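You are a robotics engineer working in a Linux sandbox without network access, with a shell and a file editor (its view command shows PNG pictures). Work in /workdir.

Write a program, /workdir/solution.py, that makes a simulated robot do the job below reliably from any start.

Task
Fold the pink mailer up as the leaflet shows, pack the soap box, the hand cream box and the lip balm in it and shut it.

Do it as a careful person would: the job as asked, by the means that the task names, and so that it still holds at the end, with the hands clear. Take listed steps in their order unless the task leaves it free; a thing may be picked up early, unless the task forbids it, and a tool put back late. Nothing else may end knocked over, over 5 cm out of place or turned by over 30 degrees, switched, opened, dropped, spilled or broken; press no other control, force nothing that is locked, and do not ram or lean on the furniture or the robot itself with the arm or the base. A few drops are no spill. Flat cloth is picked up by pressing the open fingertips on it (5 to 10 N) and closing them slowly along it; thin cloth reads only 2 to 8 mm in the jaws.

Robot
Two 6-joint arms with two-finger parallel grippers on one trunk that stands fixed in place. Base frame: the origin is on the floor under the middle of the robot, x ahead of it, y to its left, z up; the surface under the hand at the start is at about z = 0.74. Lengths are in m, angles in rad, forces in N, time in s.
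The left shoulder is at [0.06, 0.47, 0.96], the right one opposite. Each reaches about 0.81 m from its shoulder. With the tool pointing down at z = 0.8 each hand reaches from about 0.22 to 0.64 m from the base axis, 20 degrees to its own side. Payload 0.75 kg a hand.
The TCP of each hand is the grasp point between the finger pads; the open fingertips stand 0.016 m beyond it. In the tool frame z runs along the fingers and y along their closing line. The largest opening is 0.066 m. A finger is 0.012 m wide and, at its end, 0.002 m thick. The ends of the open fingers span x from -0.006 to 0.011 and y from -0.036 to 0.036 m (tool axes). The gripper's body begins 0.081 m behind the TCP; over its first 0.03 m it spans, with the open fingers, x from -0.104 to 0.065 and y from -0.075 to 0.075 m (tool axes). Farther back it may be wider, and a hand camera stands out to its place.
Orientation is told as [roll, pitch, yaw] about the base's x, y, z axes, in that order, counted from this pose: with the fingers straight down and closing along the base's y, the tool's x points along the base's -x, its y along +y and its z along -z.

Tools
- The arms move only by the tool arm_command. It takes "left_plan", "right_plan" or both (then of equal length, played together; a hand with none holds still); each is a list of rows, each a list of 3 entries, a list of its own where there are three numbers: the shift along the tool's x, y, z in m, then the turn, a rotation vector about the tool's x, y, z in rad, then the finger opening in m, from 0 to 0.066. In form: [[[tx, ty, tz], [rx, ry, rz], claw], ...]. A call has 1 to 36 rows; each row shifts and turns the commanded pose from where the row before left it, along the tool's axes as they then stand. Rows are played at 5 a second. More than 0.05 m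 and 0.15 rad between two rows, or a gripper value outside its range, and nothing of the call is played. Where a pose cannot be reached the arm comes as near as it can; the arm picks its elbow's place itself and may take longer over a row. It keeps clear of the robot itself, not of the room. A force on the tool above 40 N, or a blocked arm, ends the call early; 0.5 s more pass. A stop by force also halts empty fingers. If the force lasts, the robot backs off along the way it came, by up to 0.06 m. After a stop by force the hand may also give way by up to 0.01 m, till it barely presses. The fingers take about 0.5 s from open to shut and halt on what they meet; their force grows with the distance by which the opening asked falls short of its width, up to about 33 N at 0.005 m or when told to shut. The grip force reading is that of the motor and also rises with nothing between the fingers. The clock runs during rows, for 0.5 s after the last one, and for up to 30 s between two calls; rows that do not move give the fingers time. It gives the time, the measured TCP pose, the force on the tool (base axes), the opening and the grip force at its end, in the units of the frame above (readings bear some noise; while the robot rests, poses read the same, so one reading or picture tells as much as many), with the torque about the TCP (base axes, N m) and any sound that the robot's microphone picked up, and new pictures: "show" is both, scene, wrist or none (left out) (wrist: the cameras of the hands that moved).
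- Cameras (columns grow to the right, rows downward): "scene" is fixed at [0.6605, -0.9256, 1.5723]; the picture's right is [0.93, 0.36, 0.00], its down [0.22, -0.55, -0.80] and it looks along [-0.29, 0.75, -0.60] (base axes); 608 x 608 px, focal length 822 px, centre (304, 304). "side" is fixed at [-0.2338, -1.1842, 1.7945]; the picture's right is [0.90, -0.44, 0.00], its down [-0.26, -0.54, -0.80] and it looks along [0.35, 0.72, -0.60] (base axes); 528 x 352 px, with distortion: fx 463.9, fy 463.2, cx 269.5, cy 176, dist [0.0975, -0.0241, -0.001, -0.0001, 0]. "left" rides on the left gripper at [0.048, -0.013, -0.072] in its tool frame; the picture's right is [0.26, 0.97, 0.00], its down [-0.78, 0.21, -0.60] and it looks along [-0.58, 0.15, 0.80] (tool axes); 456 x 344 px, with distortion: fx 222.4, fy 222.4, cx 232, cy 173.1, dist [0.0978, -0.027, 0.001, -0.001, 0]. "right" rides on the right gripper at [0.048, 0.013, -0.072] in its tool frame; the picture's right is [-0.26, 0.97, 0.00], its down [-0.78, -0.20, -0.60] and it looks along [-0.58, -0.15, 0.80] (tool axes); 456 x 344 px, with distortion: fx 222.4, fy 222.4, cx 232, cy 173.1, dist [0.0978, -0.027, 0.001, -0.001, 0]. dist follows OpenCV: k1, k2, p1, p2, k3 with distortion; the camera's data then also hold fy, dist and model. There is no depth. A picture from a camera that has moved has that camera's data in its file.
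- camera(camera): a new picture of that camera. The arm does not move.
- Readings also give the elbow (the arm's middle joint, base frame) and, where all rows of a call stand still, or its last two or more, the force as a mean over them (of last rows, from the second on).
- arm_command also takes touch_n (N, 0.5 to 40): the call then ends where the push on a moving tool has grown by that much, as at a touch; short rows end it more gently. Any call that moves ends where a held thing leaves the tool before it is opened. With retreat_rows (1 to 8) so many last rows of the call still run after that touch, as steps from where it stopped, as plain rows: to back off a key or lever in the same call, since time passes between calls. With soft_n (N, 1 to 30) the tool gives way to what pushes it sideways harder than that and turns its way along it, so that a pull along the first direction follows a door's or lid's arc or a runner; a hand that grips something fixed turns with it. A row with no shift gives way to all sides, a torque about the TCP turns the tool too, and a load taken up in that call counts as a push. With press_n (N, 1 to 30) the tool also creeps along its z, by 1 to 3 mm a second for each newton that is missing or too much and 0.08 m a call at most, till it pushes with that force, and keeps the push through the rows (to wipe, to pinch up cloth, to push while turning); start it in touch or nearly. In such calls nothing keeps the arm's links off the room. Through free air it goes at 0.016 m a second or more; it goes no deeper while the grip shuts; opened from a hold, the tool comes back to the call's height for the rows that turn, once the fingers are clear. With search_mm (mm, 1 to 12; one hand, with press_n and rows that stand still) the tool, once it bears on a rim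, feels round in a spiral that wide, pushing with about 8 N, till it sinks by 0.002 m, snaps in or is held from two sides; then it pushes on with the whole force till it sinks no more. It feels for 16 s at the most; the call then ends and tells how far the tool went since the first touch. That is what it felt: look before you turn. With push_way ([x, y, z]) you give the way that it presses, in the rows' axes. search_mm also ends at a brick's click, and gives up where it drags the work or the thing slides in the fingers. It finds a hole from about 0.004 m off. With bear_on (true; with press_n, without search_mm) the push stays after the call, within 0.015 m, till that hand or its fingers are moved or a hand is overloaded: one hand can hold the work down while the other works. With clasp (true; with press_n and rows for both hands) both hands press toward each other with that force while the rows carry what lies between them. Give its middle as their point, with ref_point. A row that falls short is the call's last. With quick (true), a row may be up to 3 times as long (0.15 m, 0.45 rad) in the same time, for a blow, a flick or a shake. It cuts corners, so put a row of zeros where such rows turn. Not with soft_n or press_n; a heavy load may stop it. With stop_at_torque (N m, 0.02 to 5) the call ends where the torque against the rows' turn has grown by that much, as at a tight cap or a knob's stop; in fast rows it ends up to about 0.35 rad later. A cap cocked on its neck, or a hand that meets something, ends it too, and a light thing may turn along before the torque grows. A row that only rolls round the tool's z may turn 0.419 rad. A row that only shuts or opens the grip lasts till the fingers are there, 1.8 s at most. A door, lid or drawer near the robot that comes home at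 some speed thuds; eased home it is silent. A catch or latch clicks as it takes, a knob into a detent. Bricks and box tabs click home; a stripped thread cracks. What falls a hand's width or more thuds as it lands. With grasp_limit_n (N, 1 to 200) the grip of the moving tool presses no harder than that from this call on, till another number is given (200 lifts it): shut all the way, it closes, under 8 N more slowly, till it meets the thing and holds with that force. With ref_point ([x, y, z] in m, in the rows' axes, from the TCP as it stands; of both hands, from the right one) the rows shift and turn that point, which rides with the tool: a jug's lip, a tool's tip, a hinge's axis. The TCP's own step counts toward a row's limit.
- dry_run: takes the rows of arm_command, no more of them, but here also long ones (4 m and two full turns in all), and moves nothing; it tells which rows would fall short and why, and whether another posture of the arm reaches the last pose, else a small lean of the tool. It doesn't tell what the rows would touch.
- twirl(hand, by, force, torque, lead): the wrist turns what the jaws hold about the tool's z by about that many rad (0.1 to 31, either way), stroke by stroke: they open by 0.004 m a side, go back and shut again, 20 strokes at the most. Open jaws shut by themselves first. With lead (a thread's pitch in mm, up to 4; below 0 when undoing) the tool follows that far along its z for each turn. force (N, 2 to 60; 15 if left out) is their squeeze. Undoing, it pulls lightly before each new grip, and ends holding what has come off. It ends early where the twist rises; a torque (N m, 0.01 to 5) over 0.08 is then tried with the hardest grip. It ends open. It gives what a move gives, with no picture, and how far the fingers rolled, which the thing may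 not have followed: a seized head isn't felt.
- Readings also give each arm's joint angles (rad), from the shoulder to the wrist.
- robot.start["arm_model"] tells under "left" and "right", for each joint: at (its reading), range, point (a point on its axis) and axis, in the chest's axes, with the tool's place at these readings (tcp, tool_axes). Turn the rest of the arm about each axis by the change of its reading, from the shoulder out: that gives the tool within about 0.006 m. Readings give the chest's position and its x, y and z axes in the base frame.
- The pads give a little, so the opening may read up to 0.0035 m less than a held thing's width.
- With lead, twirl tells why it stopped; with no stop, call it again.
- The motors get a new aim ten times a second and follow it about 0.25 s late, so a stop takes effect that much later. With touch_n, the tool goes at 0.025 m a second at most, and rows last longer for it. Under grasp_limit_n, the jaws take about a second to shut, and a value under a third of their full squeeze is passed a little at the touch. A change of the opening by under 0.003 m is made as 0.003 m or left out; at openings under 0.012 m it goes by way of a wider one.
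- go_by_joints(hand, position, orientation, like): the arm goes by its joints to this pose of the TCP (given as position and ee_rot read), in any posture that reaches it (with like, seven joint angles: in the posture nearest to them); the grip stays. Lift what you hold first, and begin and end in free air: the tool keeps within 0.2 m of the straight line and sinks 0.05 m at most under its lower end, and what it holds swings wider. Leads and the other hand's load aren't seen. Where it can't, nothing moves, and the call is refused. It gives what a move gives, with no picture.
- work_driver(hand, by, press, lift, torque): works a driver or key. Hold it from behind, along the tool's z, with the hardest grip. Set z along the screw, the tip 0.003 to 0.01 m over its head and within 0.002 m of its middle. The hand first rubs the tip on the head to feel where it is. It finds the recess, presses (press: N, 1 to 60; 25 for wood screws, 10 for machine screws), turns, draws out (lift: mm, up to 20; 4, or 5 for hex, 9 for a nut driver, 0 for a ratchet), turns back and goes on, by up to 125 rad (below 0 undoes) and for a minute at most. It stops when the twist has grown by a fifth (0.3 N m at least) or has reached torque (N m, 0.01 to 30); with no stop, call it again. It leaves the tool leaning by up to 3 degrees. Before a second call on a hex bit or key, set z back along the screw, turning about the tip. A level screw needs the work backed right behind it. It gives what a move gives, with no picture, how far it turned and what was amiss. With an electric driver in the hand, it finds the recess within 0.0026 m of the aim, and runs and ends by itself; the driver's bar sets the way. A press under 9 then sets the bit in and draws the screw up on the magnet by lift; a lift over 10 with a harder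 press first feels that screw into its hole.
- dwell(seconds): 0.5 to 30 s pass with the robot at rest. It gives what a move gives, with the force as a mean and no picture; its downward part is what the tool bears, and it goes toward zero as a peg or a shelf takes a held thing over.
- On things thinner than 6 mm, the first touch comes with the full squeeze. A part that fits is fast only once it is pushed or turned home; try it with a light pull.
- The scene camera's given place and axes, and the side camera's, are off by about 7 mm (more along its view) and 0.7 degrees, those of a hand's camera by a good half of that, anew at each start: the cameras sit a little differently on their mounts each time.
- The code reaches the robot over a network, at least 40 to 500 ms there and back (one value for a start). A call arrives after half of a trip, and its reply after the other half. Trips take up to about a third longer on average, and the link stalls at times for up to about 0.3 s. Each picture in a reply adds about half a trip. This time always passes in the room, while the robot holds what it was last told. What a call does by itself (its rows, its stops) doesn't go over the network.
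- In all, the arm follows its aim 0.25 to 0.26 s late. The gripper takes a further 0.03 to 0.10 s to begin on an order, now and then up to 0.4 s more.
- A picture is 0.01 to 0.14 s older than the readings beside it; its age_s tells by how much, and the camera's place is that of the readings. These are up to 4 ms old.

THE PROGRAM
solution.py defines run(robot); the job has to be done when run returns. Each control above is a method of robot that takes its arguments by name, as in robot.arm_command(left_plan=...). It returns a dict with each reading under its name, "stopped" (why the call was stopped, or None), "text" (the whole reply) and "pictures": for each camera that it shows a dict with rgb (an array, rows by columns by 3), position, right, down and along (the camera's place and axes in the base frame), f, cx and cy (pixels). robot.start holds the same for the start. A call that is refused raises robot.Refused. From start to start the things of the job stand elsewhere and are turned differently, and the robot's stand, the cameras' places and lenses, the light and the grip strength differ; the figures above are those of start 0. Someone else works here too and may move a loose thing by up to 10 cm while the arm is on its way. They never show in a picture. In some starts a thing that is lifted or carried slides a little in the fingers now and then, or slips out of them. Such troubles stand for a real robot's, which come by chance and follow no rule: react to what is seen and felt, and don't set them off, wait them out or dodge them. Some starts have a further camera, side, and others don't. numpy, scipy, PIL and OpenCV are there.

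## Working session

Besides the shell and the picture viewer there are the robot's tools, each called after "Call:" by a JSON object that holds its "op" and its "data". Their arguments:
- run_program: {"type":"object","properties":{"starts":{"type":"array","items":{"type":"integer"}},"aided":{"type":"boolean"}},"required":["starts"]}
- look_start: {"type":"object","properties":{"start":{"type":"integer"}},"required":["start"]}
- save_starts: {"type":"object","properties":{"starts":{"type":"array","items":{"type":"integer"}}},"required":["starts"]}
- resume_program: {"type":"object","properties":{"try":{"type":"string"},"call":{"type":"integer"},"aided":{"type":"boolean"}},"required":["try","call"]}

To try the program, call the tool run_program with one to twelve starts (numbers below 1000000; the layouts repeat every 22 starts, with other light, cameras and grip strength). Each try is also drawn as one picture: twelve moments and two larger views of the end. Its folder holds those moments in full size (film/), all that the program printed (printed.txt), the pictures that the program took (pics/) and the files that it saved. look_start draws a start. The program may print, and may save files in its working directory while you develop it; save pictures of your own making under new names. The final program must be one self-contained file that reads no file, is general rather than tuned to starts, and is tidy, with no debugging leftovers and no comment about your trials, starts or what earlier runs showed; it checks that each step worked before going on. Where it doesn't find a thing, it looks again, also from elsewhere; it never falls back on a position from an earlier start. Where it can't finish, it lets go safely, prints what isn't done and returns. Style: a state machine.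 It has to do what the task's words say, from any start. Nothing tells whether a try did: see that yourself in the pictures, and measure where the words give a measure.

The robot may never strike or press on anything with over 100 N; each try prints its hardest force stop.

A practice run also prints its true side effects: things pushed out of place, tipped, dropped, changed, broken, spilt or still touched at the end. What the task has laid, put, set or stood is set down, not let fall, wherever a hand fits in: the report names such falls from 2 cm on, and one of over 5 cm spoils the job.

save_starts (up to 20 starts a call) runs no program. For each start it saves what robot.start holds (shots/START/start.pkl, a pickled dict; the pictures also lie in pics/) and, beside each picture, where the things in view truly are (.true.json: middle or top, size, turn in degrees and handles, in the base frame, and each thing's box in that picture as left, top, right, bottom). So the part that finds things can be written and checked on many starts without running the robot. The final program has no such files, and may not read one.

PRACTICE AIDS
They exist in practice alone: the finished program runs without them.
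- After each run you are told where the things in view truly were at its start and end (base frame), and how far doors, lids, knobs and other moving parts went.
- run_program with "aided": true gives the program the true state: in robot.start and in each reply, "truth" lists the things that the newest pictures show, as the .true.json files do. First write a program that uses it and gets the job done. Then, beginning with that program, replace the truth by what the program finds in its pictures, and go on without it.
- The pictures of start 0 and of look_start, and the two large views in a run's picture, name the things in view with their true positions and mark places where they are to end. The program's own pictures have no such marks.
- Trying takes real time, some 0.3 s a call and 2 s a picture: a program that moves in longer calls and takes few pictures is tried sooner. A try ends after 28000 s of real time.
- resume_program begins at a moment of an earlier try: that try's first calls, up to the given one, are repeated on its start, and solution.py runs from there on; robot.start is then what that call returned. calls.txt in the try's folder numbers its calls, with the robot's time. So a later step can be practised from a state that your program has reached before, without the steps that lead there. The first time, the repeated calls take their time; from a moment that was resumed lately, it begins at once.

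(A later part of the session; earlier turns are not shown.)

```bash
cd /workdir && ls && wc -l src/*.py && cat solution.py && cat stub.py && cat harness.py
```

```text
__pycache__
build.py
clear.py
dev.py
dry.py
e1.py
e2.py
exp.py
final.py
final_085.py
geo.py
harness.py
inbox.py
last.sh
lay.py
lg.sh
lib.py
lib_069.py
lint.py
lv.sh
mont.py
pics
runs
shots
sm.py
solution.py
src
src_069
src_081
src_084
start0
stub.py
sub.py
t1.py
t10.py
t11.py
t12.py
t13.py
t14.py
t15.py
t16.py
t17.py
t2.py
t20.py
t21.py
t22.py
t23.py
t24.py
t25.py
t26.py
t27.py
t28.py
t3.py
t30.py
t31.py
t32.py
t33.py
t34.py
t4.py
t5.py
t6.py
t7.py
t8.py
t9.py
v
viz.py
    53 src/a_head.py
   134 src/b_model.py
   303 src/c_vision.py
   314 src/d_arm.py
   114 src/e_eyes.py
   177 src/f_bench.py
   500 src/g_fold.py
   184 src/h_pack.py
   156 src/i_job.py
     1 src/z_dev.py
  1936 total
import sys; sys.path.insert(0,'/workdir')
from harness import *
def run(robot):
    QUICK.append(1)
    main(robot,stop=lambda j: j.tries[j.state]>=(1 if 'ears' in j.state else 2))
import sys; sys.path.insert(0,'/workdir')
from harness import *
def run(robot):
    main(robot,stop=lambda j: j.tries[j.state]>=3)
"""dev only: counts calls, logs, checkpoints, truth"""
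import sys,os,pickle,copy,time,numpy as np,cv2,glob
np.set_printoptions(precision=1,suppress=True,linewidth=220)
QUICK=[]
def log(*a):
    with open('log.txt','a') as f: print(*a,file=f)
class Spy:
    def __init__(s,robot,n=0): s.r=robot; s.n=n; s.start=robot.start; s.Refused=robot.Refused; s.last=robot.start; s.truth={}; s.all={}; s.known={}
    def __getstate__(s): return {'n':s.n}
    def __getattr__(s,k):
        if k.startswith('__') or k=='r': raise AttributeError(k)
        f=getattr(s.r,k)
        def g(**kw):
            r=f(**kw); s.n+=1; s.last=r
            if r.get('stopped'): log(f'  #{s.n} STOP',r['stopped'][:90],r.get('left_wrist_force'),r.get('right_wrist_force'))
            for l in r['text'].split('\n'):
                if any(w in l for w in ('short','sound','click','heard')): log(f'  #{s.n} !',l[:200])
            if r.get('pictures'): s.truth={t['name']:t for t in r.get('truth') or []}
            if k!='camera': s.all={}
            if r.get('pictures'): s.all.update(s.truth); s.known.update(s.truth)
            return r
        return g
STOP=[]
def save(job,tag=None):
    log(f'== {job.robot.n} {job.state} ({job.tries[job.state]}) t={job.hands.reply["time_s"]:.0f}')
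    pickle.dump(job,open(f'ck_{tag or job.robot.n}.pkl','wb'))
    if not tag and STOP and STOP[0](job): raise Halt
class Halt(Exception): pass
def main(robot,run=None,call=None,stop=None,first=None):
    import lib,traceback
    if stop: STOP[:]=[stop]
    j=load(robot,run,call) if run else lib.Job(Spy(robot))
    try:
        if first: first(j)
        j.run(); log('END',j.state)
    except Halt: log('HALT')
    except Exception: log(traceback.format_exc()[-700:])
    truth(j,('scene',),True)
def seen_items(job,views):
    T=job.robot.known
    log('  items',{n[:4]:(it.centre[:2]*1e3).round().tolist()+([((it.centre[:2]-T[n]['centre'][:2])*1e3).round().tolist()] if n in T else []) for n,it in job.items.items()},len(job.clutter))
    pickle.dump(views,open(f'scan_{job.robot.n:03d}.pkl','wb'))
def load(robot,run,tag):
    job=pickle.load(open(glob.glob(f'/workdir/runs/{run}*/ck_{tag}.pkl')[0],'rb')); job.robot.__init__(robot,job.robot.n); job.__dict__.setdefault('locked',set()); return job
def short(n): return n.replace('pink mailer ','').replace('left ','L.').replace('right ','R.').replace(' wall','').replace('wall ','')
def truth(job,cams=('scene',),force=False):
    T={}
    if QUICK and not force: return
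    for c in cams: job.robot.camera(camera=c); T.update(job.robot.truth)
    m=T.get('pink mailer')
    log(f'  #{job.robot.n} T:',m and (m['centre'],round(m['yaw']+90),m['tilt']),', '.join(f"{short(n)} {t['now']:.0f}" for n,t in T.items() if abs(t.get('now',0))>0.9))
    return T
def st(job,tag,*arms):
    for a in arms:
        w=a.where(a.aim.finger); log(f'#{job.robot.n} {tag}',a.hand[0],'tip',job.mailer.local(w.point),'lag',a.lag()@job.mailer.axes*1000,'F',a.force,'gap %.1f'%(a.gap*1000))

NAMES={'front':'front wall','back':'back wall','lid':'lid','tuck':'tuck flap'}
for h in('left','right'):
    for a,b in(('front ear','front ear'),('back ear','back ear'),('outer','outer wall'),('top','wall top'),('inner','inner wall'),('wing','lid wing')): NAMES[f'{h} {a}']=f'{h} {b}'
def seen(job,m,fit,views):
    import lib
    T=job.robot.all; t=T.get('pink mailer'); s=''
    if t: s='err %.0f %.0f %.0f|'%((m.x-t['centre'][0])*1000,(m.y-t['centre'][1])*1000,m.yaw-t['yaw']-90)
    for n,v in m.folds.items():
        t=T.get('pink mailer '+NAMES.get(n,'?'))
        if abs(v-job.mailer.folds[n])>.5 or t and abs(t['now']-v)>5: s+=f" {short(n)} {v:.0f}/"+(f"{t['now']:.0f}" if t else '?')
    log(f'  #{job.robot.n} SEEN %.3f %.3f %.0f share %.2f n %d'%(m.x,m.y,m.yaw,fit.share,fit.agree),s)
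    ims=[]
    for v in views:
        im=np.ascontiguousarray(v.rgb[:,:,::-1]); k=2 if v.arm else 1.5; im=cv2.resize(im,None,fx=k,fy=k)
        for plate,R,t in m.plates():
            o=plate.outline; d=(o[:,None]+(np.roll(o,-1,0)-o)[:,None]*np.linspace(0,1,6)[:,None]).reshape(-1,3)
            cv2.polylines(im,[np.round(((v.project(d@R.T+t)+.5)*k-.5)*8).astype(np.int32)],True,(0,255,0),1,cv2.LINE_AA,3)
        cv2.imwrite(f'seen_{job.robot.n:03d}_{v.name}.jpg',im)
    pickle.dump((views,m,dict(T)),open(f'views_{job.robot.n:03d}.pkl','wb'))
def wall(j,tag,arm):
    if QUICK: return st(j,tag,arm)
    j.robot.camera(camera=arm.hand); t=dict(j.robot.truth); j.robot.camera(camera='scene'); t.update(j.robot.truth); h=arm.hand
    if 'pink mailer back wall' not in t: j.robot.camera(camera=j.hands.other(arm).hand); t.update(j.robot.truth)
    a=[t.get('pink mailer '+n,{}).get('now',np.nan) for n in(h+' outer wall',h+' wall top',h+' inner wall','front wall','back wall')]
    log(j.robot.n,tag,np.array(a),'roll %.1f'%(a[1]+a[2]),'gap %.1f'%(arm.gap*1e3),'grip',j.hands.reply[h+'_grasp_force'],'F',arm.force,'tip',j.mailer.local(arm.where(arm.aim.finger).point))
```

```bash
cd /workdir && cat src/g_fold.py
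```

```text
# ---------------------------------------------------------------- folding

WALL = 'outer', 'top', 'inner'


class Folding(Bench):
    """The steps of the leaflet. A crease springs back by about a third, so each is folded too far and held for a while."""

    def __init__(self, robot):
        super().__init__(robot)
        self.locked = set()     # the arms on whose side the tabs have clicked home

    def flat_place(self):
        return min(0.345, self.far - 0.272)

    def work_place(self):
        return min(WORK_X, self.far - 0.145)

    def press_on_card(self, arm):
        """Puts a fingertip on a small panel far to the side: only from there does it turn the blank."""
        start, s = self.mailer, arm.side
        u, v = (82, 128 * s) if start.folds['back'] < 5 else (0, 146 * s)
        toward_shoulder = vec(SHOULDER[0], SHOULDER[1] * s, TABLE) - start.point(u, v, 0)
        lean = np.interp(np.linalg.norm(toward_shoulder), (0.4, 0.65), (-0.1, 0.35))
        self.hold(arm, u, v, (vec(0.05, 0.15 * s, 1) + lean * unit(toward_shoulder)) @ start.axes, (0, 1, 0) @ start.axes, 7)

    def slide_to(self, x):
        """Drags the mailer until it lies straight at x, with a fingertip of each hand pressed on it."""
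        for _ in range(4):
            start = self.mailer
            way = vec(x - start.x, WORK_Y - start.y, -start.yaw)
            if np.abs(way / (0.012, 0.018, 6)).max() < 1:
                return
            paths = {}
            for arm in self.arms:
                self.press_on_card(arm)
                points = [start.moved(*way * share).point(*start.local(arm.aim.point)) for share in np.linspace(0, 1, 7)]
                paths[arm] = [arm.aim._replace(point=b, push=arm.aim.push + 3 * unit(b - a)) for a, b in zip(points, points[1:])]
            self.hands.play(paths, step=0.008)
            self.mailer = start.moved(*way)
            st(self, 'slid', *self.arms)
            for arm in self.arms:
                self.bear(arm, 3)
            for arm in self.arms:
                self.let_go(arm, 50)
            self.look_around(slack=0.02)
        raise Mishap('the mailer does not slide to its place')

    def set_box(self, y):
        """Unless the open box stands straight at y, takes it by a side wall and slides it there."""
        arm, strayed = self.left, vec(self.mailer.x - WORK_X, self.mailer.y - y, self.mailer.yaw) / (0.015, 0.03, 7)
        aim = partial(self.at, (-15, 95, 40), (-0.25, 0, 1), (0, -1, 0))
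        if np.abs(strayed).max() > 1 and self.mailer.folds['lid'] < 10:
            self.move_clear(arm, aim(0.034).drawn_back(0.06), (0.1, 0.2, 0.3))
            self.hands.go(arm, aim(0.034), step=0.015)
            self.hands.go(arm, aim(0), grasp_limit_n=15)
            self.mailer = Mailer(WORK_X, y, 0, self.mailer.folds)
            self.hands.go(arm, aim(0), step=0.008)
            self.withdraw(arm, 0.03, 0.08)
            self.look_around(slack=0.02)

    def lift_edge(self, arm, u, v, width, angle):
        """Lifts a flap that lies flat by the friction of a fingertip on its edge, so that its crease keeps it off the table."""
        inward, up, force = vec(0, -arm.side, 0), vec(0, 0, 1), 11

        def aim(place, push=(0, 0, 0)):
            return self.at(place, up - 0.33 * inward, (0, 1, 0), OPEN, arm.side, push)

        start = aim(vec(u, v, 0.5) - 8 * inward)
        self.hands.travel(arm, self.beside(start, 0, 0, 50))
        self.land(arm, start, 6)
        edge = vec(u, v, self.mailer.local(arm.aim.point)[2])
        self.hands.go(arm, *[aim(edge + depth * inward, push * inward - 6 * up) for depth, push in ((0, 2), (2, force / 2 + 1), (2, force + 1))],
                      step=0.003, rest=1)
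        st(self, 'at edge', arm)
        hinge = self.mailer.local(arm.where(arm.side).point) + width * inward
        self.hands.go(arm, *[aim(hinge + width * (up * np.sin(a) - inward * np.cos(a)) + 5 * up, force * inward * np.cos(a / 1.3))
                             for a in np.radians(np.linspace(0, angle, 8))], step=0.005)
        here = arm.where(arm.side)
        self.hands.go(arm, self.beside(here, 0, 12 * arm.side, 10), self.beside(here, 0, 42 * arm.side, 10), step=0.015)

    def lift_panel(self, arm, name, *edge):
        for _ in range(3):
            self.lift_edge(arm, *edge)
            self.let_go(arm, 40)
            self.look_from(arm, 0.006, {name: (0, 48)})
            if self.mailer.folds[name] > 8:
                break

    # The back wall has no edge to take it by: it is worked through the lid's left wing.

    def lift_wing(self):
        self.hold(self.right, 150, -50, (np.interp(self.mailer.x, (0.26, 0.34), (-0.12, -0.35)), -0.45, 1), (1, -0.8, 0), 24)
        self.look_from(self.left, 0.006)
        self.lift_panel(self.left, 'left wing', 184, 140.5, 53, 50)
        self.let_go(self.right, 40)

    def on_wing(self, grip, back, lid, wing, pull=0, down=0, gap=0, off=0):
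        """The left hand with a finger under the wing; grip is the place along it, the fingers' slant and that finger."""
        place, slant, finger = grip
        return self.on('left wing', {'back': back, 'lid': lid, 'left wing': wing}, (place, 98, -CARD / 2 - off), (slant, 1, 0),
                       (0, 0, -finger), gap, finger, (-pull, 0, -down))

    def pinch_wing(self, grip, angle):
        arm, folds, (place, slant, _) = self.left, self.mailer.folds, grip
        aim = partial(self.on_wing, grip, folds['back'], folds['lid'], angle)
        under, rise = aim(gap=OPEN, off=2), -9 if folds['back'] > 20 else 3
        outside = under._replace(point=self.on('lid', {}, (place + 25 * slant, 152, rise), (0, 1, 0), (0, 0, 1), 0).point)
        self.hands.travel(arm, self.beside(outside, 0, 20, 50), outside)
        self.hands.settle(arm)
        self.hands.go(arm, under, step=0.01)
        self.hands.go(arm, *[aim(gap=gap, off=4) for gap in (0.05, 0.035, 0.02, 0.014)])
        self.hands.settle(arm)
        self.pinch({arm: aim()})

    def bend_wing(self, grip, *steps):
        self.hands.go(self.left, *[self.on_wing(grip, *step) for step in steps], step=0.01)
        self.note_folds(dict(zip(('back', 'lid', 'left wing'), steps[-1])))
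        st(self, f'{steps[-1]}', self.left)
        if self.left.gap < 0.0008:
            raise Mishap('the wing slipped out of the fingers')

    def drop_wing(self):
        self.hands.go(self.left, self.left.aim.told_by(0)._replace(gap=0.03), rest=2)
        self.hands.go(self.left, self.left.aim.drawn_back(0.075))

    def raise_back(self):
        """Gives the back wall its first bend, and draws the mailer, which is shorter now, away from the robot."""
        grip, carried = (172, 0.2, 1), (45, 0, 10)
        near = np.interp(self.mailer.x, (0.26, 0.3), (1, 0))
        self.hold(self.right, 15 * near - 10, -20 * near - 125, (0.1 * near - 0.08, -0.42, 1), (0, 1, 0), 24)
        self.look_from(self.left, 0.006)
        self.pinch_wing(grip, 58)
        self.bend_wing(grip, (15, 0, 50), (30, 3, 42), (45, 6, 30, 0, 1), (60, 8, 22, 0, 3), (75, 8, 10, 0, 4), (88, 8, 0, 0, 5))
        self.hands.wait(3)
        self.bend_wing(grip, (75, 5, 5, 0, 3), (60, 2, 10), carried)
        self.let_go(self.right, 80)
        self.mailer = Mailer(self.work_place(), WORK_Y, 0, self.mailer.folds)
        self.hands.go(self.left, self.beside(self.on_wing(grip, *carried), 0, 0, 4), step=0.012)
        self.drop_wing()

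    def fold_back(self):
        grip, holder = (145, 0.7, -1), self.right
        self.slide_to(self.work_place())
        self.hold(holder, -35, 10, (-0.8, -0.15, 1), (-0.87, 0.5, 0), 24)
        self.look_from(self.left, 0.006)
        self.pinch_wing(grip, 25)
        self.bend_wing(grip, (60, -5, 20, 1, 0), (75, -12, 15, 2, 2), (90, -18, 10, 3, 4), (105, -22, 5, 3, 6), (118, -24, 0, 2, 9))
        held = holder.aim.relaxed()
        way_out = self.beside(held, 0, -10, 18), self.beside(held, 5, -220, 30)
        self.hands.go(holder, held, *way_out)
        self.bend_wing(grip, (130, -24, 0, 1, 9), (145, -24, 0, 1, 9))
        self.hands.wait(15)
        self.bend_wing(grip, (130, -24, 0, 1, 9), (116, -24, 0, 2, 9))
        self.hands.go(holder, way_out[0])
        self.land(holder, held, 24)
        self.bend_wing(grip, (105, -22, 0, 2, 5), (92, -14, 5, 1, 1), (81, -4, 10))
        self.drop_wing()
        self.hands.go(holder, held, *way_out)

    def prop_front(self):
        """Rocks the mailer back by its wing, and lets the front wall come down on a finger."""
        lifter, arm = self.arms
        self.pinch_wing((145, 0.7, -1), self.mailer.folds['left wing'])
        self.look_from(arm, 0.006)
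        level, pivot = self.beside(lifter.aim, 0, 0, 1), self.mailer.point(HALF_DEPTH, 0, 0)

        def rocked(angle):
            rock = turn(self.mailer.axes[:, 1] * np.radians(angle))
            return level._replace(point=pivot + rock @ (level.point - pivot), axes=rock @ level.axes)

        prop = self.at((-105, 80, 1), (-0.42, -0.15, 1), (-1, 0, 0), OPEN, 1)
        steep = self.at((-128, 80, 7), (-0.22, -0.15, 1), (-1, 0, 0), OPEN, 1)
        self.hands.travel(arm, self.beside(prop, -10, -80, 125), self.beside(prop, -19, 0, 80))
        self.hands.go(lifter, rocked(20), step=0.005)
        truth(self)
        self.hands.travel(arm, steep)
        self.hands.settle(arm)
        self.hands.go(arm, self.beside(prop, 0, 0, 3), prop._replace(push=vec(0, 0, -5)), step=0.004)
        self.bear(arm, 6)
        self.hands.go(lifter, rocked(9), step=0.004)
        self.drop_wing()
        truth(self)

    def fold_front(self):
        holder, arm = self.arms

        def aim(angle, force):
            lean, at_edge = np.interp(angle, (30, 60, 100, 142), (0.42, 0.33, 0.33, 0.55)), angle < 72
            return self.against('front', {'front': angle}, (-119 if at_edge else -106, 80), (-lean, -0.15, 1), (-1, 0, 0),
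                                np.interp(angle, (20, 70), (OPEN, 0.032)), 1, force).drawn_back(-0.014 * at_edge)

        def sweep(*steps):
            aims = [aim(*step) for step in steps]
            self.hands.play({arm: aims, holder: [holder.aim._replace(push=vec(*-0.6 * pushing.push[:2], -22)) for pushing in aims]}, step=0.008)
            st(self, f'front {steps[-1]}', arm)

        self.slide_to(WORK_X)
        self.prop_front()
        self.hold(holder, -5, 150, (-0.06, 0.54, 1), (0, 1, 0), 22)
        sweep((19, 5), (32, 6), (45, 6))
        sweep((60, 6), (75, 6), (90, 7), (108, 8))
        sweep((120, 8), (132, 9), (142, 10))
        truth(self)
        self.hands.wait(15)
        sweep((130, 7), (115, 4), (100, 2), (85, 0), (74, 0))
        self.let_go(arm, 60)
        self.hands.travel(arm, self.beside(arm.aim, 0, -160, 30))
        self.let_go(holder, 60)

    def hold_front(self, arm):
        """Takes the front wall between the whole length of the fingers, with their tips pressed on the base."""
        def aim(gap, height):
            return self.on('front', {'front': 88.5}, (-HALF_DEPTH - height, 35 * arm.side, 0), (-1, 0.15 * arm.side, 0), (0, 0, arm.side), gap)

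        self.hands.travel(arm, self.beside(arm.aim, 0, 0, 40), aim(0.04, 100))
        self.hands.travel(arm, aim(0.04, 50), aim(0.022, 25))
        self.land(arm, aim(0.014, 1.5), 2)
        self.pinch({arm: arm.aim})
        self.bear(arm, 20)

    def fold_ear(self, arm, wall):
        s, name, back = arm.side, f'{arm.hand} {wall} ear', wall == 'back'
        start, standing = self.mailer.folds[name], self.mailer.folds[wall]

        def aim(angle, force=0, off=4):
            guide = np.interp(angle, (start, 100), (standing, 82)) if back else 88
            wrist = (-0.38 if back else np.interp(angle, (20, 110), (-0.26, 0.05)),
                     s * np.interp(angle, (50, 125), (0.85 if back else 0.8, 0.95)), 1)
            place = (np.interp(angle, (60, 120), (84, 76)), 129 * s) if back else (-72, 133 * s)
            return self.against(name, {name: angle, wall: guide}, place, wrist, (-0.77 * s, -0.64, 0), 0, 0, force, off)

        behind = aim(start, off=18 if back else 12)
        way_in = [(-60, 15, 80), (-40, 28, 15), (0, 28, 10)] if back else [(20, 0, 80), (-10, 0, 60)]
        self.hands.travel(arm, *[self.beside(behind, u, v * s, w) for u, v, w in way_in], behind)
        self.hands.settle(arm)
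        for angles in np.linspace(start, 70, 7), np.linspace(82, 140, 6):
            self.hands.go(arm, *[aim(angle, np.interp(angle, (start, start + 20, 140), (0, 2.5, 4))) for angle in angles], step=0.007)
        st(self, name, arm)
        truth(self, (arm.hand,))
        self.hands.wait(12)
        self.hands.go(arm, aim(120, 2), aim(100, 1), aim(80), aim(62), step=0.007)
        self.hands.go(arm, self.beside(arm.aim, -10, 20 * s, 50))
        self.note_folds({name: 76 if back else 86})

    def fold_ears(self, arm):
        holder = self.hands.other(arm)
        self.slide_to(WORK_X)
        self.hold_front(holder)
        self.look_from(arm, 0.006, {'back': (60, 85)})
        for wall in 'back', 'front':
            if self.mailer.folds[f'{arm.hand} {wall} ear'] < 62:
                self.fold_ear(arm, wall)
        self.hands.travel(arm, self.beside(arm.aim, 0, 0, 80))
        self.withdraw(holder, 0.025, 0.1)

    def hold_base(self, arm):
        self.hold(arm, 3, 50 * arm.side, (-0.25, 0.07 * arm.side, 1), (0, -1, 0), 22)

    def leave_base(self, arm):
        free = arm.aim.relaxed()
        self.hands.go(arm, free, *[self.beside(free, u, v * arm.side, w) for u, v, w in ((-4, 15, 25), (-8, 27, 55), (-10, 29, 82), (-14, 64, 100))], step=0.015)

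    def lift_flap(self, arm):
        holder = self.hands.other(arm)
        self.hold_base(holder)
        self.look_from(arm, 0.006)
        self.lift_panel(arm, f'{arm.hand} outer', 0, 228.5 * arm.side, 130, 45)
        self.leave_base(holder)

    def on_flap(self, arm, outer, roll, force):
        """The inner fingertip against the side flap, as that is raised and then bent over by the angle roll."""
        s, hand, stage = arm.side, arm.hand, outer + roll
        folds = {f'{hand} outer': outer, f'{hand} top': 0.82 * roll, f'{hand} inner': 0.18 * roll}
        wrist = (np.interp(stage, (20, 100, 165), (0.12, -0.1, -0.84)), s * np.interp(stage, (20, 70, 110, 165), (0.5, 0.42, 0.3, 0.03)), 1)
        twist = np.radians(np.interp(stage, (30, 90), (35, 0)))
        aim = self.against(f'{hand} inner', folds, (np.interp(stage, (100, 150), (8, 41)), s * (229 if roll < 15 else 196)), wrist,
                           (s * np.sin(twist), -np.cos(twist), 0), 0.048 if roll > 50 else 0, s, force, np.interp(roll, (0, 90), (2, 0)))
        if roll >= 15:
            return aim
        depth = np.interp(outer, (30, 80), (0.014, 0.038))
        bulk = (0.38 * depth - 0.001) * np.cos(twist) + (0.47 * depth + 0.005) * np.sin(twist)
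        return aim.shifted(aim.axes @ vec(bulk * np.sin(twist), -s * bulk * np.cos(twist), depth))

    def astride(self, arm, outside, height, gap, inward=0, down=0, outer=90, tilt=0):
        """The fingers to both sides of a side wall, told by the outer fingertip."""
        s = arm.side
        place = vec(43 - 30 * tilt, HALF_WIDTH, 0) + rx(outer - 90) @ vec(0, outside - HALF_WIDTH, height)
        return self.at(place * (1, s, 1), (-0.84 - 0.4 * tilt, s * tilt, 1), (0, -1, s * tilt), gap, -s, (0, -s * inward, -down))

    def raise_flap(self, arm):
        """Stands a side wall up and bends its inner half over, so that a downward push keeps it there."""
        outer, top, inner = (self.mailer.folds[f'{arm.hand} {part}'] for part in WALL)
        roll = top + inner if top + inner > 30 else 0
        if roll > 55:
            way_in = [self.astride(arm, 112, height, 0.058, 0, 0, outer, 0.7) for height in (125, 65)]
            sweep = [self.astride(arm, 111, 48, 0.058, 0, 0, outer, 0.7)]
            sweep += [self.astride(arm, 101, 47, 0.052, 2, 0, angle, 0.7) for angle in np.linspace(outer, 87, 4)]
            sweep += [self.astride(arm, 104, 50, 0.046, 0, 6)]
        else:
            outside = self.beside(self.on_flap(arm, outer, roll, 0), 0, 12 * arm.side, -3)
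            way_in = [self.beside(outside, 0, 0, 90), outside]
            sweep = [self.on_flap(arm, angle, roll, 2) for angle in np.linspace(outer, 90, 7)]
            sweep += [self.on_flap(arm, 89, angle, 5) for angle in np.linspace(roll, 75, 6)[1:]]
        self.hands.travel(arm, *way_in)
        self.hands.settle(arm)
        self.hands.go(arm, *sweep, step=0.008)
        self.note_folds({f'{arm.hand} {part}': angle for part, angle in zip(WALL, (85, 60, 35))})
        wlog(self, 'raised', arm)

    def right_back_wall(self, arm):
        """Holds the back wall by an ear, just short of upright: leaning either way, it would be in the way of the side wall's top."""
        s, name, start = arm.side, f'{arm.hand} back ear', self.mailer.folds['back']

        def aim(angle, gap, push=(0, 0, 0)):
            return self.on(name, {'back': angle, name: 86}, (93, 130 * s, 0), (1, 0.72 * s, 0), (0, 0, -s), gap, 0, push)

        def seen_angle():
            views = self.eyes.from_room() + [self.eyes.from_hand(arm) for arm in self.arms]
            mailer, _ = self.eyes.track(views, self.mailer, 0.004, {'back': (84, 96)})
            seen(self, mailer, _, views)
            log('   back', mailer.folds['back'], self.robot.all.get('pink mailer back wall', {}).get('now'), self.mailer.local(arm.where().point), arm.force)
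            return mailer.folds['back']

        self.hands.travel(arm, aim(start, 0.036).drawn_back(0.06))
        self.hands.settle(arm)
        self.hands.go(arm, aim(start, 0.036), step=0.012)
        self.pinch({arm: arm.aim})
        self.hands.go(arm, aim(min(start + 4, 90), 0, (-2, 0, -6)), aim(90, 0, (-2, 0, -10)), step=0.003)
        self.note_folds({'back': 90})
        held, hinge, upright = arm.where()._replace(gap=0, push=vec(0, 0, -3)), self.mailer.point(HALF_DEPTH, 0, 0), seen_angle()
        for angle in np.arange(4, 10.1, 1.5):
            rock = turn(self.mailer.axes[:, 1] * np.radians(angle))
            self.hands.go(arm, held._replace(point=hinge + rock @ (held.point - hinge), axes=rock @ held.axes))
            if seen_angle() < min(upright, 92.5) - 2.6:
                break

    def hold_wall(self, arm, u, wrist, force):
        """Presses on the top of a side wall that is locked."""
        aim = partial(self.at, (u, 95 * arm.side, 66), vec(1, arm.side, 1) * wrist, (0, 1, 0), 0)
        self.hands.travel(arm, self.beside(aim(), 0, 35 * wrist[1] * arm.side, 34 + 20 * wrist[1]), self.beside(aim(), 0, 5 * arm.side, 22))
        self.look([arm], 0.005)
        self.land(arm, aim(), force)

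    def note_locked(self, arm):
        self.locked.add(arm)
        self.note_folds({f'{arm.hand} {name}': 90 for name in WALL + ('front ear', 'back ear')} | {'front': 89, 'back': 89})

    def lock_wall(self, arm):
        """Rolls the inner wall down, shuts the wall between the fingers, and presses its tabs home with the gripper's rail."""
        clicks = self.hands.clicks
        self.hands.go(arm, self.astride(arm, 113, 56, 0.046, -1, 6), self.astride(arm, 103, 54, 0.036, 2, 7),
                      self.astride(arm, 100, 48, 0.03, 4.5, 7), step=0.003)
        wlog(self, 'rolled', arm)
        self.hands.go(arm, self.astride(arm, 100, 28, 0.03, 4, 4), self.astride(arm, 100, 21, 0.03, 3, 2), step=0.005)
        self.insist(arm, (0, 0, 1))
        wlog(self, 'low', arm)
        high = self.astride(arm, 100, 21, 0.01).told_by(0)._replace(gap=0)
        self.hands.go(arm, high, rest=5, grasp_limit_n=200)
        wlog(self, 'shut', arm)
        for gap in 0, 0.013, 0, 0.016, 0:
            self.hands.go(arm, self.beside(high, 0, 0, -8)._replace(gap=gap, push=vec(0, 0, -8)), step=0.003, rest=2, grasp_limit_n=7)
            for force in 15, 22:
                self.bear(arm, force)
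            wlog(self, f'pressed {gap}', arm)
            if self.hands.clicks > clicks:
                self.hands.go(arm, arm.aim._replace(gap=0.018))
                self.hands.wait(10)
                wlog(self, 'seated', arm)
                break
            self.hands.go(arm, arm.aim._replace(push=vec(0, 0, -8)), arm.aim._replace(gap=0, push=vec(0, 0, -4)), rest=3, grasp_limit_n=200)
            self.hands.go(arm, high, step=0.004)
        if self.hands.clicks > clicks:
            self.note_locked(arm)

    def fold_wall(self, arm):
        holder, hand = self.hands.other(arm), arm.hand
        outer = self.mailer.folds[f'{hand} outer']
        self.hold_base(holder)
        self.look_from(arm, 0.006, {f'{hand} outer': (outer - 12, outer + 12)})
        self.raise_flap(arm)
        self.leave_base(holder)
        if holder in self.locked:
            self.hold_wall(holder, 0, (-0.55, 0.15, 1), 15)
        else:
            self.right_back_wall(holder)
        self.lock_wall(arm)
        if holder not in self.locked:
            self.withdraw(holder, 0.03, 0.07)
        self.withdraw(arm, 0.02, 0.1)
        if holder in self.locked:
            self.withdraw(holder, 0, 0.07)

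    def seat_walls(self):
        for arm in self.arms:
            self.hold_wall(arm, 0, (-0.55, 0.15, 1), 17)
        self.hands.wait(3)
        for arm in self.arms[::-1]:
            wlog(self, 'top pressed', arm)
            self.withdraw(arm, 0, 0.07)

    def fold_wings(self):
        """Takes both wings from above, folds them in and lowers the lid till they stand between the side walls."""
        def aim(arm, lid, wing, gap=0, inward=0, down=0, slant=0.2):
            s, name = arm.side, f'{arm.hand} wing'
            return self.on(name, {'lid': lid, name: wing}, (189, 113.5 * s, 0), (1, 0.27 * s, np.interp(wing, (40, 95), (0, -slant))),
                           (0, 0, -s), gap, 0, (0, -s * inward, -down))

        def leave(arm):
            self.withdraw(arm, 0.024, 0.025)
            self.hands.go(arm, self.beside(arm.aim, -35, 0, 28), self.beside(arm.aim, -35, 50 * arm.side, 42), step=0.01, touch_n=15)
            self.hands.go(arm, self.beside(arm.aim, 0, 50 * arm.side, 15))

        self.set_box(WORK_Y)
        folds = self.mailer.folds
        around = {arm: aim(arm, folds['lid'], folds[f'{arm.hand} wing'], 0.038) for arm in self.arms}
        for arm in self.arms:
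            self.move_clear(arm, around[arm].drawn_back(0.06), (0.2, 0.28))
        self.hands.play({arm: [around[arm]] for arm in self.arms}, step=0.015)
        for arm in self.arms:
            self.hands.settle(arm)
        self.pinch(around)
        steps = ((-5, 25, 0, 0, 2), (-5, 50, 0, 2, 3), (0, 75, 0, 4, 4), (3, 102, 0, 6, 5), (15, 102, 0, 6, 5), (25, 100, 0, 6, 4),
                 (35, 96, 0, 4, 4), (45, 92, 0, 1, 4), (58, 92, 0, 0, 4))
        self.hands.play({arm: [aim(arm, *step) for step in steps] for arm in self.arms}, step=0.006)
        st(self, 'wings', *self.arms)
        truth(self, ('scene', 'left', 'right'))
        self.hands.wait(20)
        self.note_folds({'lid': 56, 'left wing': 90, 'right wing': 90})
        self.hands.go(self.left, aim(self.left, 57, 90, 0, 0, 4, 0), step=0.006)
        self.hands.go(self.left, self.left.where()._replace(gap=0, push=vec(0, 0, -4)))
        leave(self.right)
        truth(self)
        self.look_from(self.right, 0.006)
        self.hold_wall(self.right, -10, (-0.2, 0.75, 1), 15)
        leave(self.left)
        self.withdraw(self.right, 0, 0.08)
        self.note_folds({'lid': 35, 'left wing': 88, 'right wing': 88})

    def crease_tuck(self):
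        arm, lid, tuck = self.left, self.mailer.folds['lid'], self.mailer.folds['tuck']

        def aim(lid, tuck, force=0, gap=0):
            push = ry(-90 - lid - tuck) @ vec(-force, 0, 0.3 * force)
            return self.on('tuck', {'lid': lid, 'tuck': tuck}, (272, 42, 0), (0.1, 1, 0), (0, 0, 1), gap, 0, push)

        self.hands.travel(arm, aim(lid, tuck, gap=0.045).drawn_back(0.07))
        self.hands.go(arm, aim(lid, tuck, gap=0.04), step=0.015)
        self.pinch({arm: arm.aim})
        self.hands.go(arm, aim(min(lid, 45), max(tuck, 20), 2), aim(45, 40, 4), aim(45, 60, 4), aim(45, 82, 4), step=0.006)
        st(self, 'tuck', arm)
        self.hands.wait(10)
        self.hands.go(arm, aim(45, 65), aim(45, 48), step=0.008)
        self.withdraw(arm, 0.03, 0.07)
        self.note_folds({'lid': 43, 'tuck': 45})

    def on_lid(self, panel, lid, tuck, force=0, down=0, off=0):
        """The left hand as a fork: its near finger on the tuck, or its far one on the lid."""
        u, lean, gap, finger = (262, 0.27, 0.045, 1) if panel == 'tuck' else (182, 0.05, OPEN, -1)
        aim = self.against(panel, {'lid': lid, 'tuck': tuck}, (u, 25), (-lean, 0.1, 1), (-1, 0, 0), gap, finger, force, off)
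        return aim._replace(push=aim.push - (0, 0, down))

    def tuck_in(self):
        """One finger bends the tuck in behind the front wall, while the other pushes the lid down."""
        arm, on_tuck = self.left, partial(self.on_lid, 'tuck')
        self.look_from(arm, 0.005, {'lid': (25, 70), 'tuck': (20, 80)})
        lid, tuck = self.mailer.folds['lid'], self.mailer.folds['tuck']
        self.hands.travel(arm, on_tuck(lid, tuck, off=50), on_tuck(lid, tuck, off=8))
        self.hands.settle(arm)
        bent = 118 + 4 * (self.attempt % 3)
        self.hands.go(arm, on_tuck(48, 60, 1), on_tuck(50, 80, 2), on_tuck(53, 100, 2), on_tuck(54, bent, 2), step=0.004)
        st(self, 'tuck bent', arm)
        truth(self, ('scene', 'left'))
        self.hands.go(arm, on_tuck(60, bent, 2, 1), on_tuck(67, bent - 2, 2, 3), step=0.004)
        self.insist(arm, (0, 0, 1), 14)
        st(self, 'tuck in', arm)
        truth(self, ('scene', 'left'))
        u, _, w = self.mailer.local(arm.where(1).point)
        if u < -HALF_DEPTH or w > 82:
            raise Mishap('the tuck did not go in behind the front wall')

    def shut_lid(self):
        (arm, holder), on_lid = self.arms, partial(self.on_lid, 'lid')
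        self.hold_wall(holder, -10, (-0.2, 0.75, 1), 22)
        self.look_from(arm, 0.005, {'lid': (25, 90)})
        if self.mailer.folds['lid'] > 62 and self.mailer.folds['tuck'] > 82:
            self.hands.travel(arm, on_lid(self.mailer.folds['lid'], 90, off=40))
        else:
            self.crease_tuck()
            self.tuck_in()
        self.hands.go(arm, on_lid(73, 90, 3), on_lid(82, 90, 5), on_lid(90, 90, 10), step=0.004)
        self.insist(arm, (0, 0, 1))
        self.bear(arm, 15)
        st(self, 'lid', arm)
        if self.mailer.local(arm.where(-1).point)[2] > HEIGHT + 11:
            raise Mishap('the lid does not go down')
        self.hands.wait(20)
        self.withdraw(holder, 0, 0.08)
        self.let_go(arm, 80)
        self.note_folds({'lid': 90, 'tuck': 89})
```

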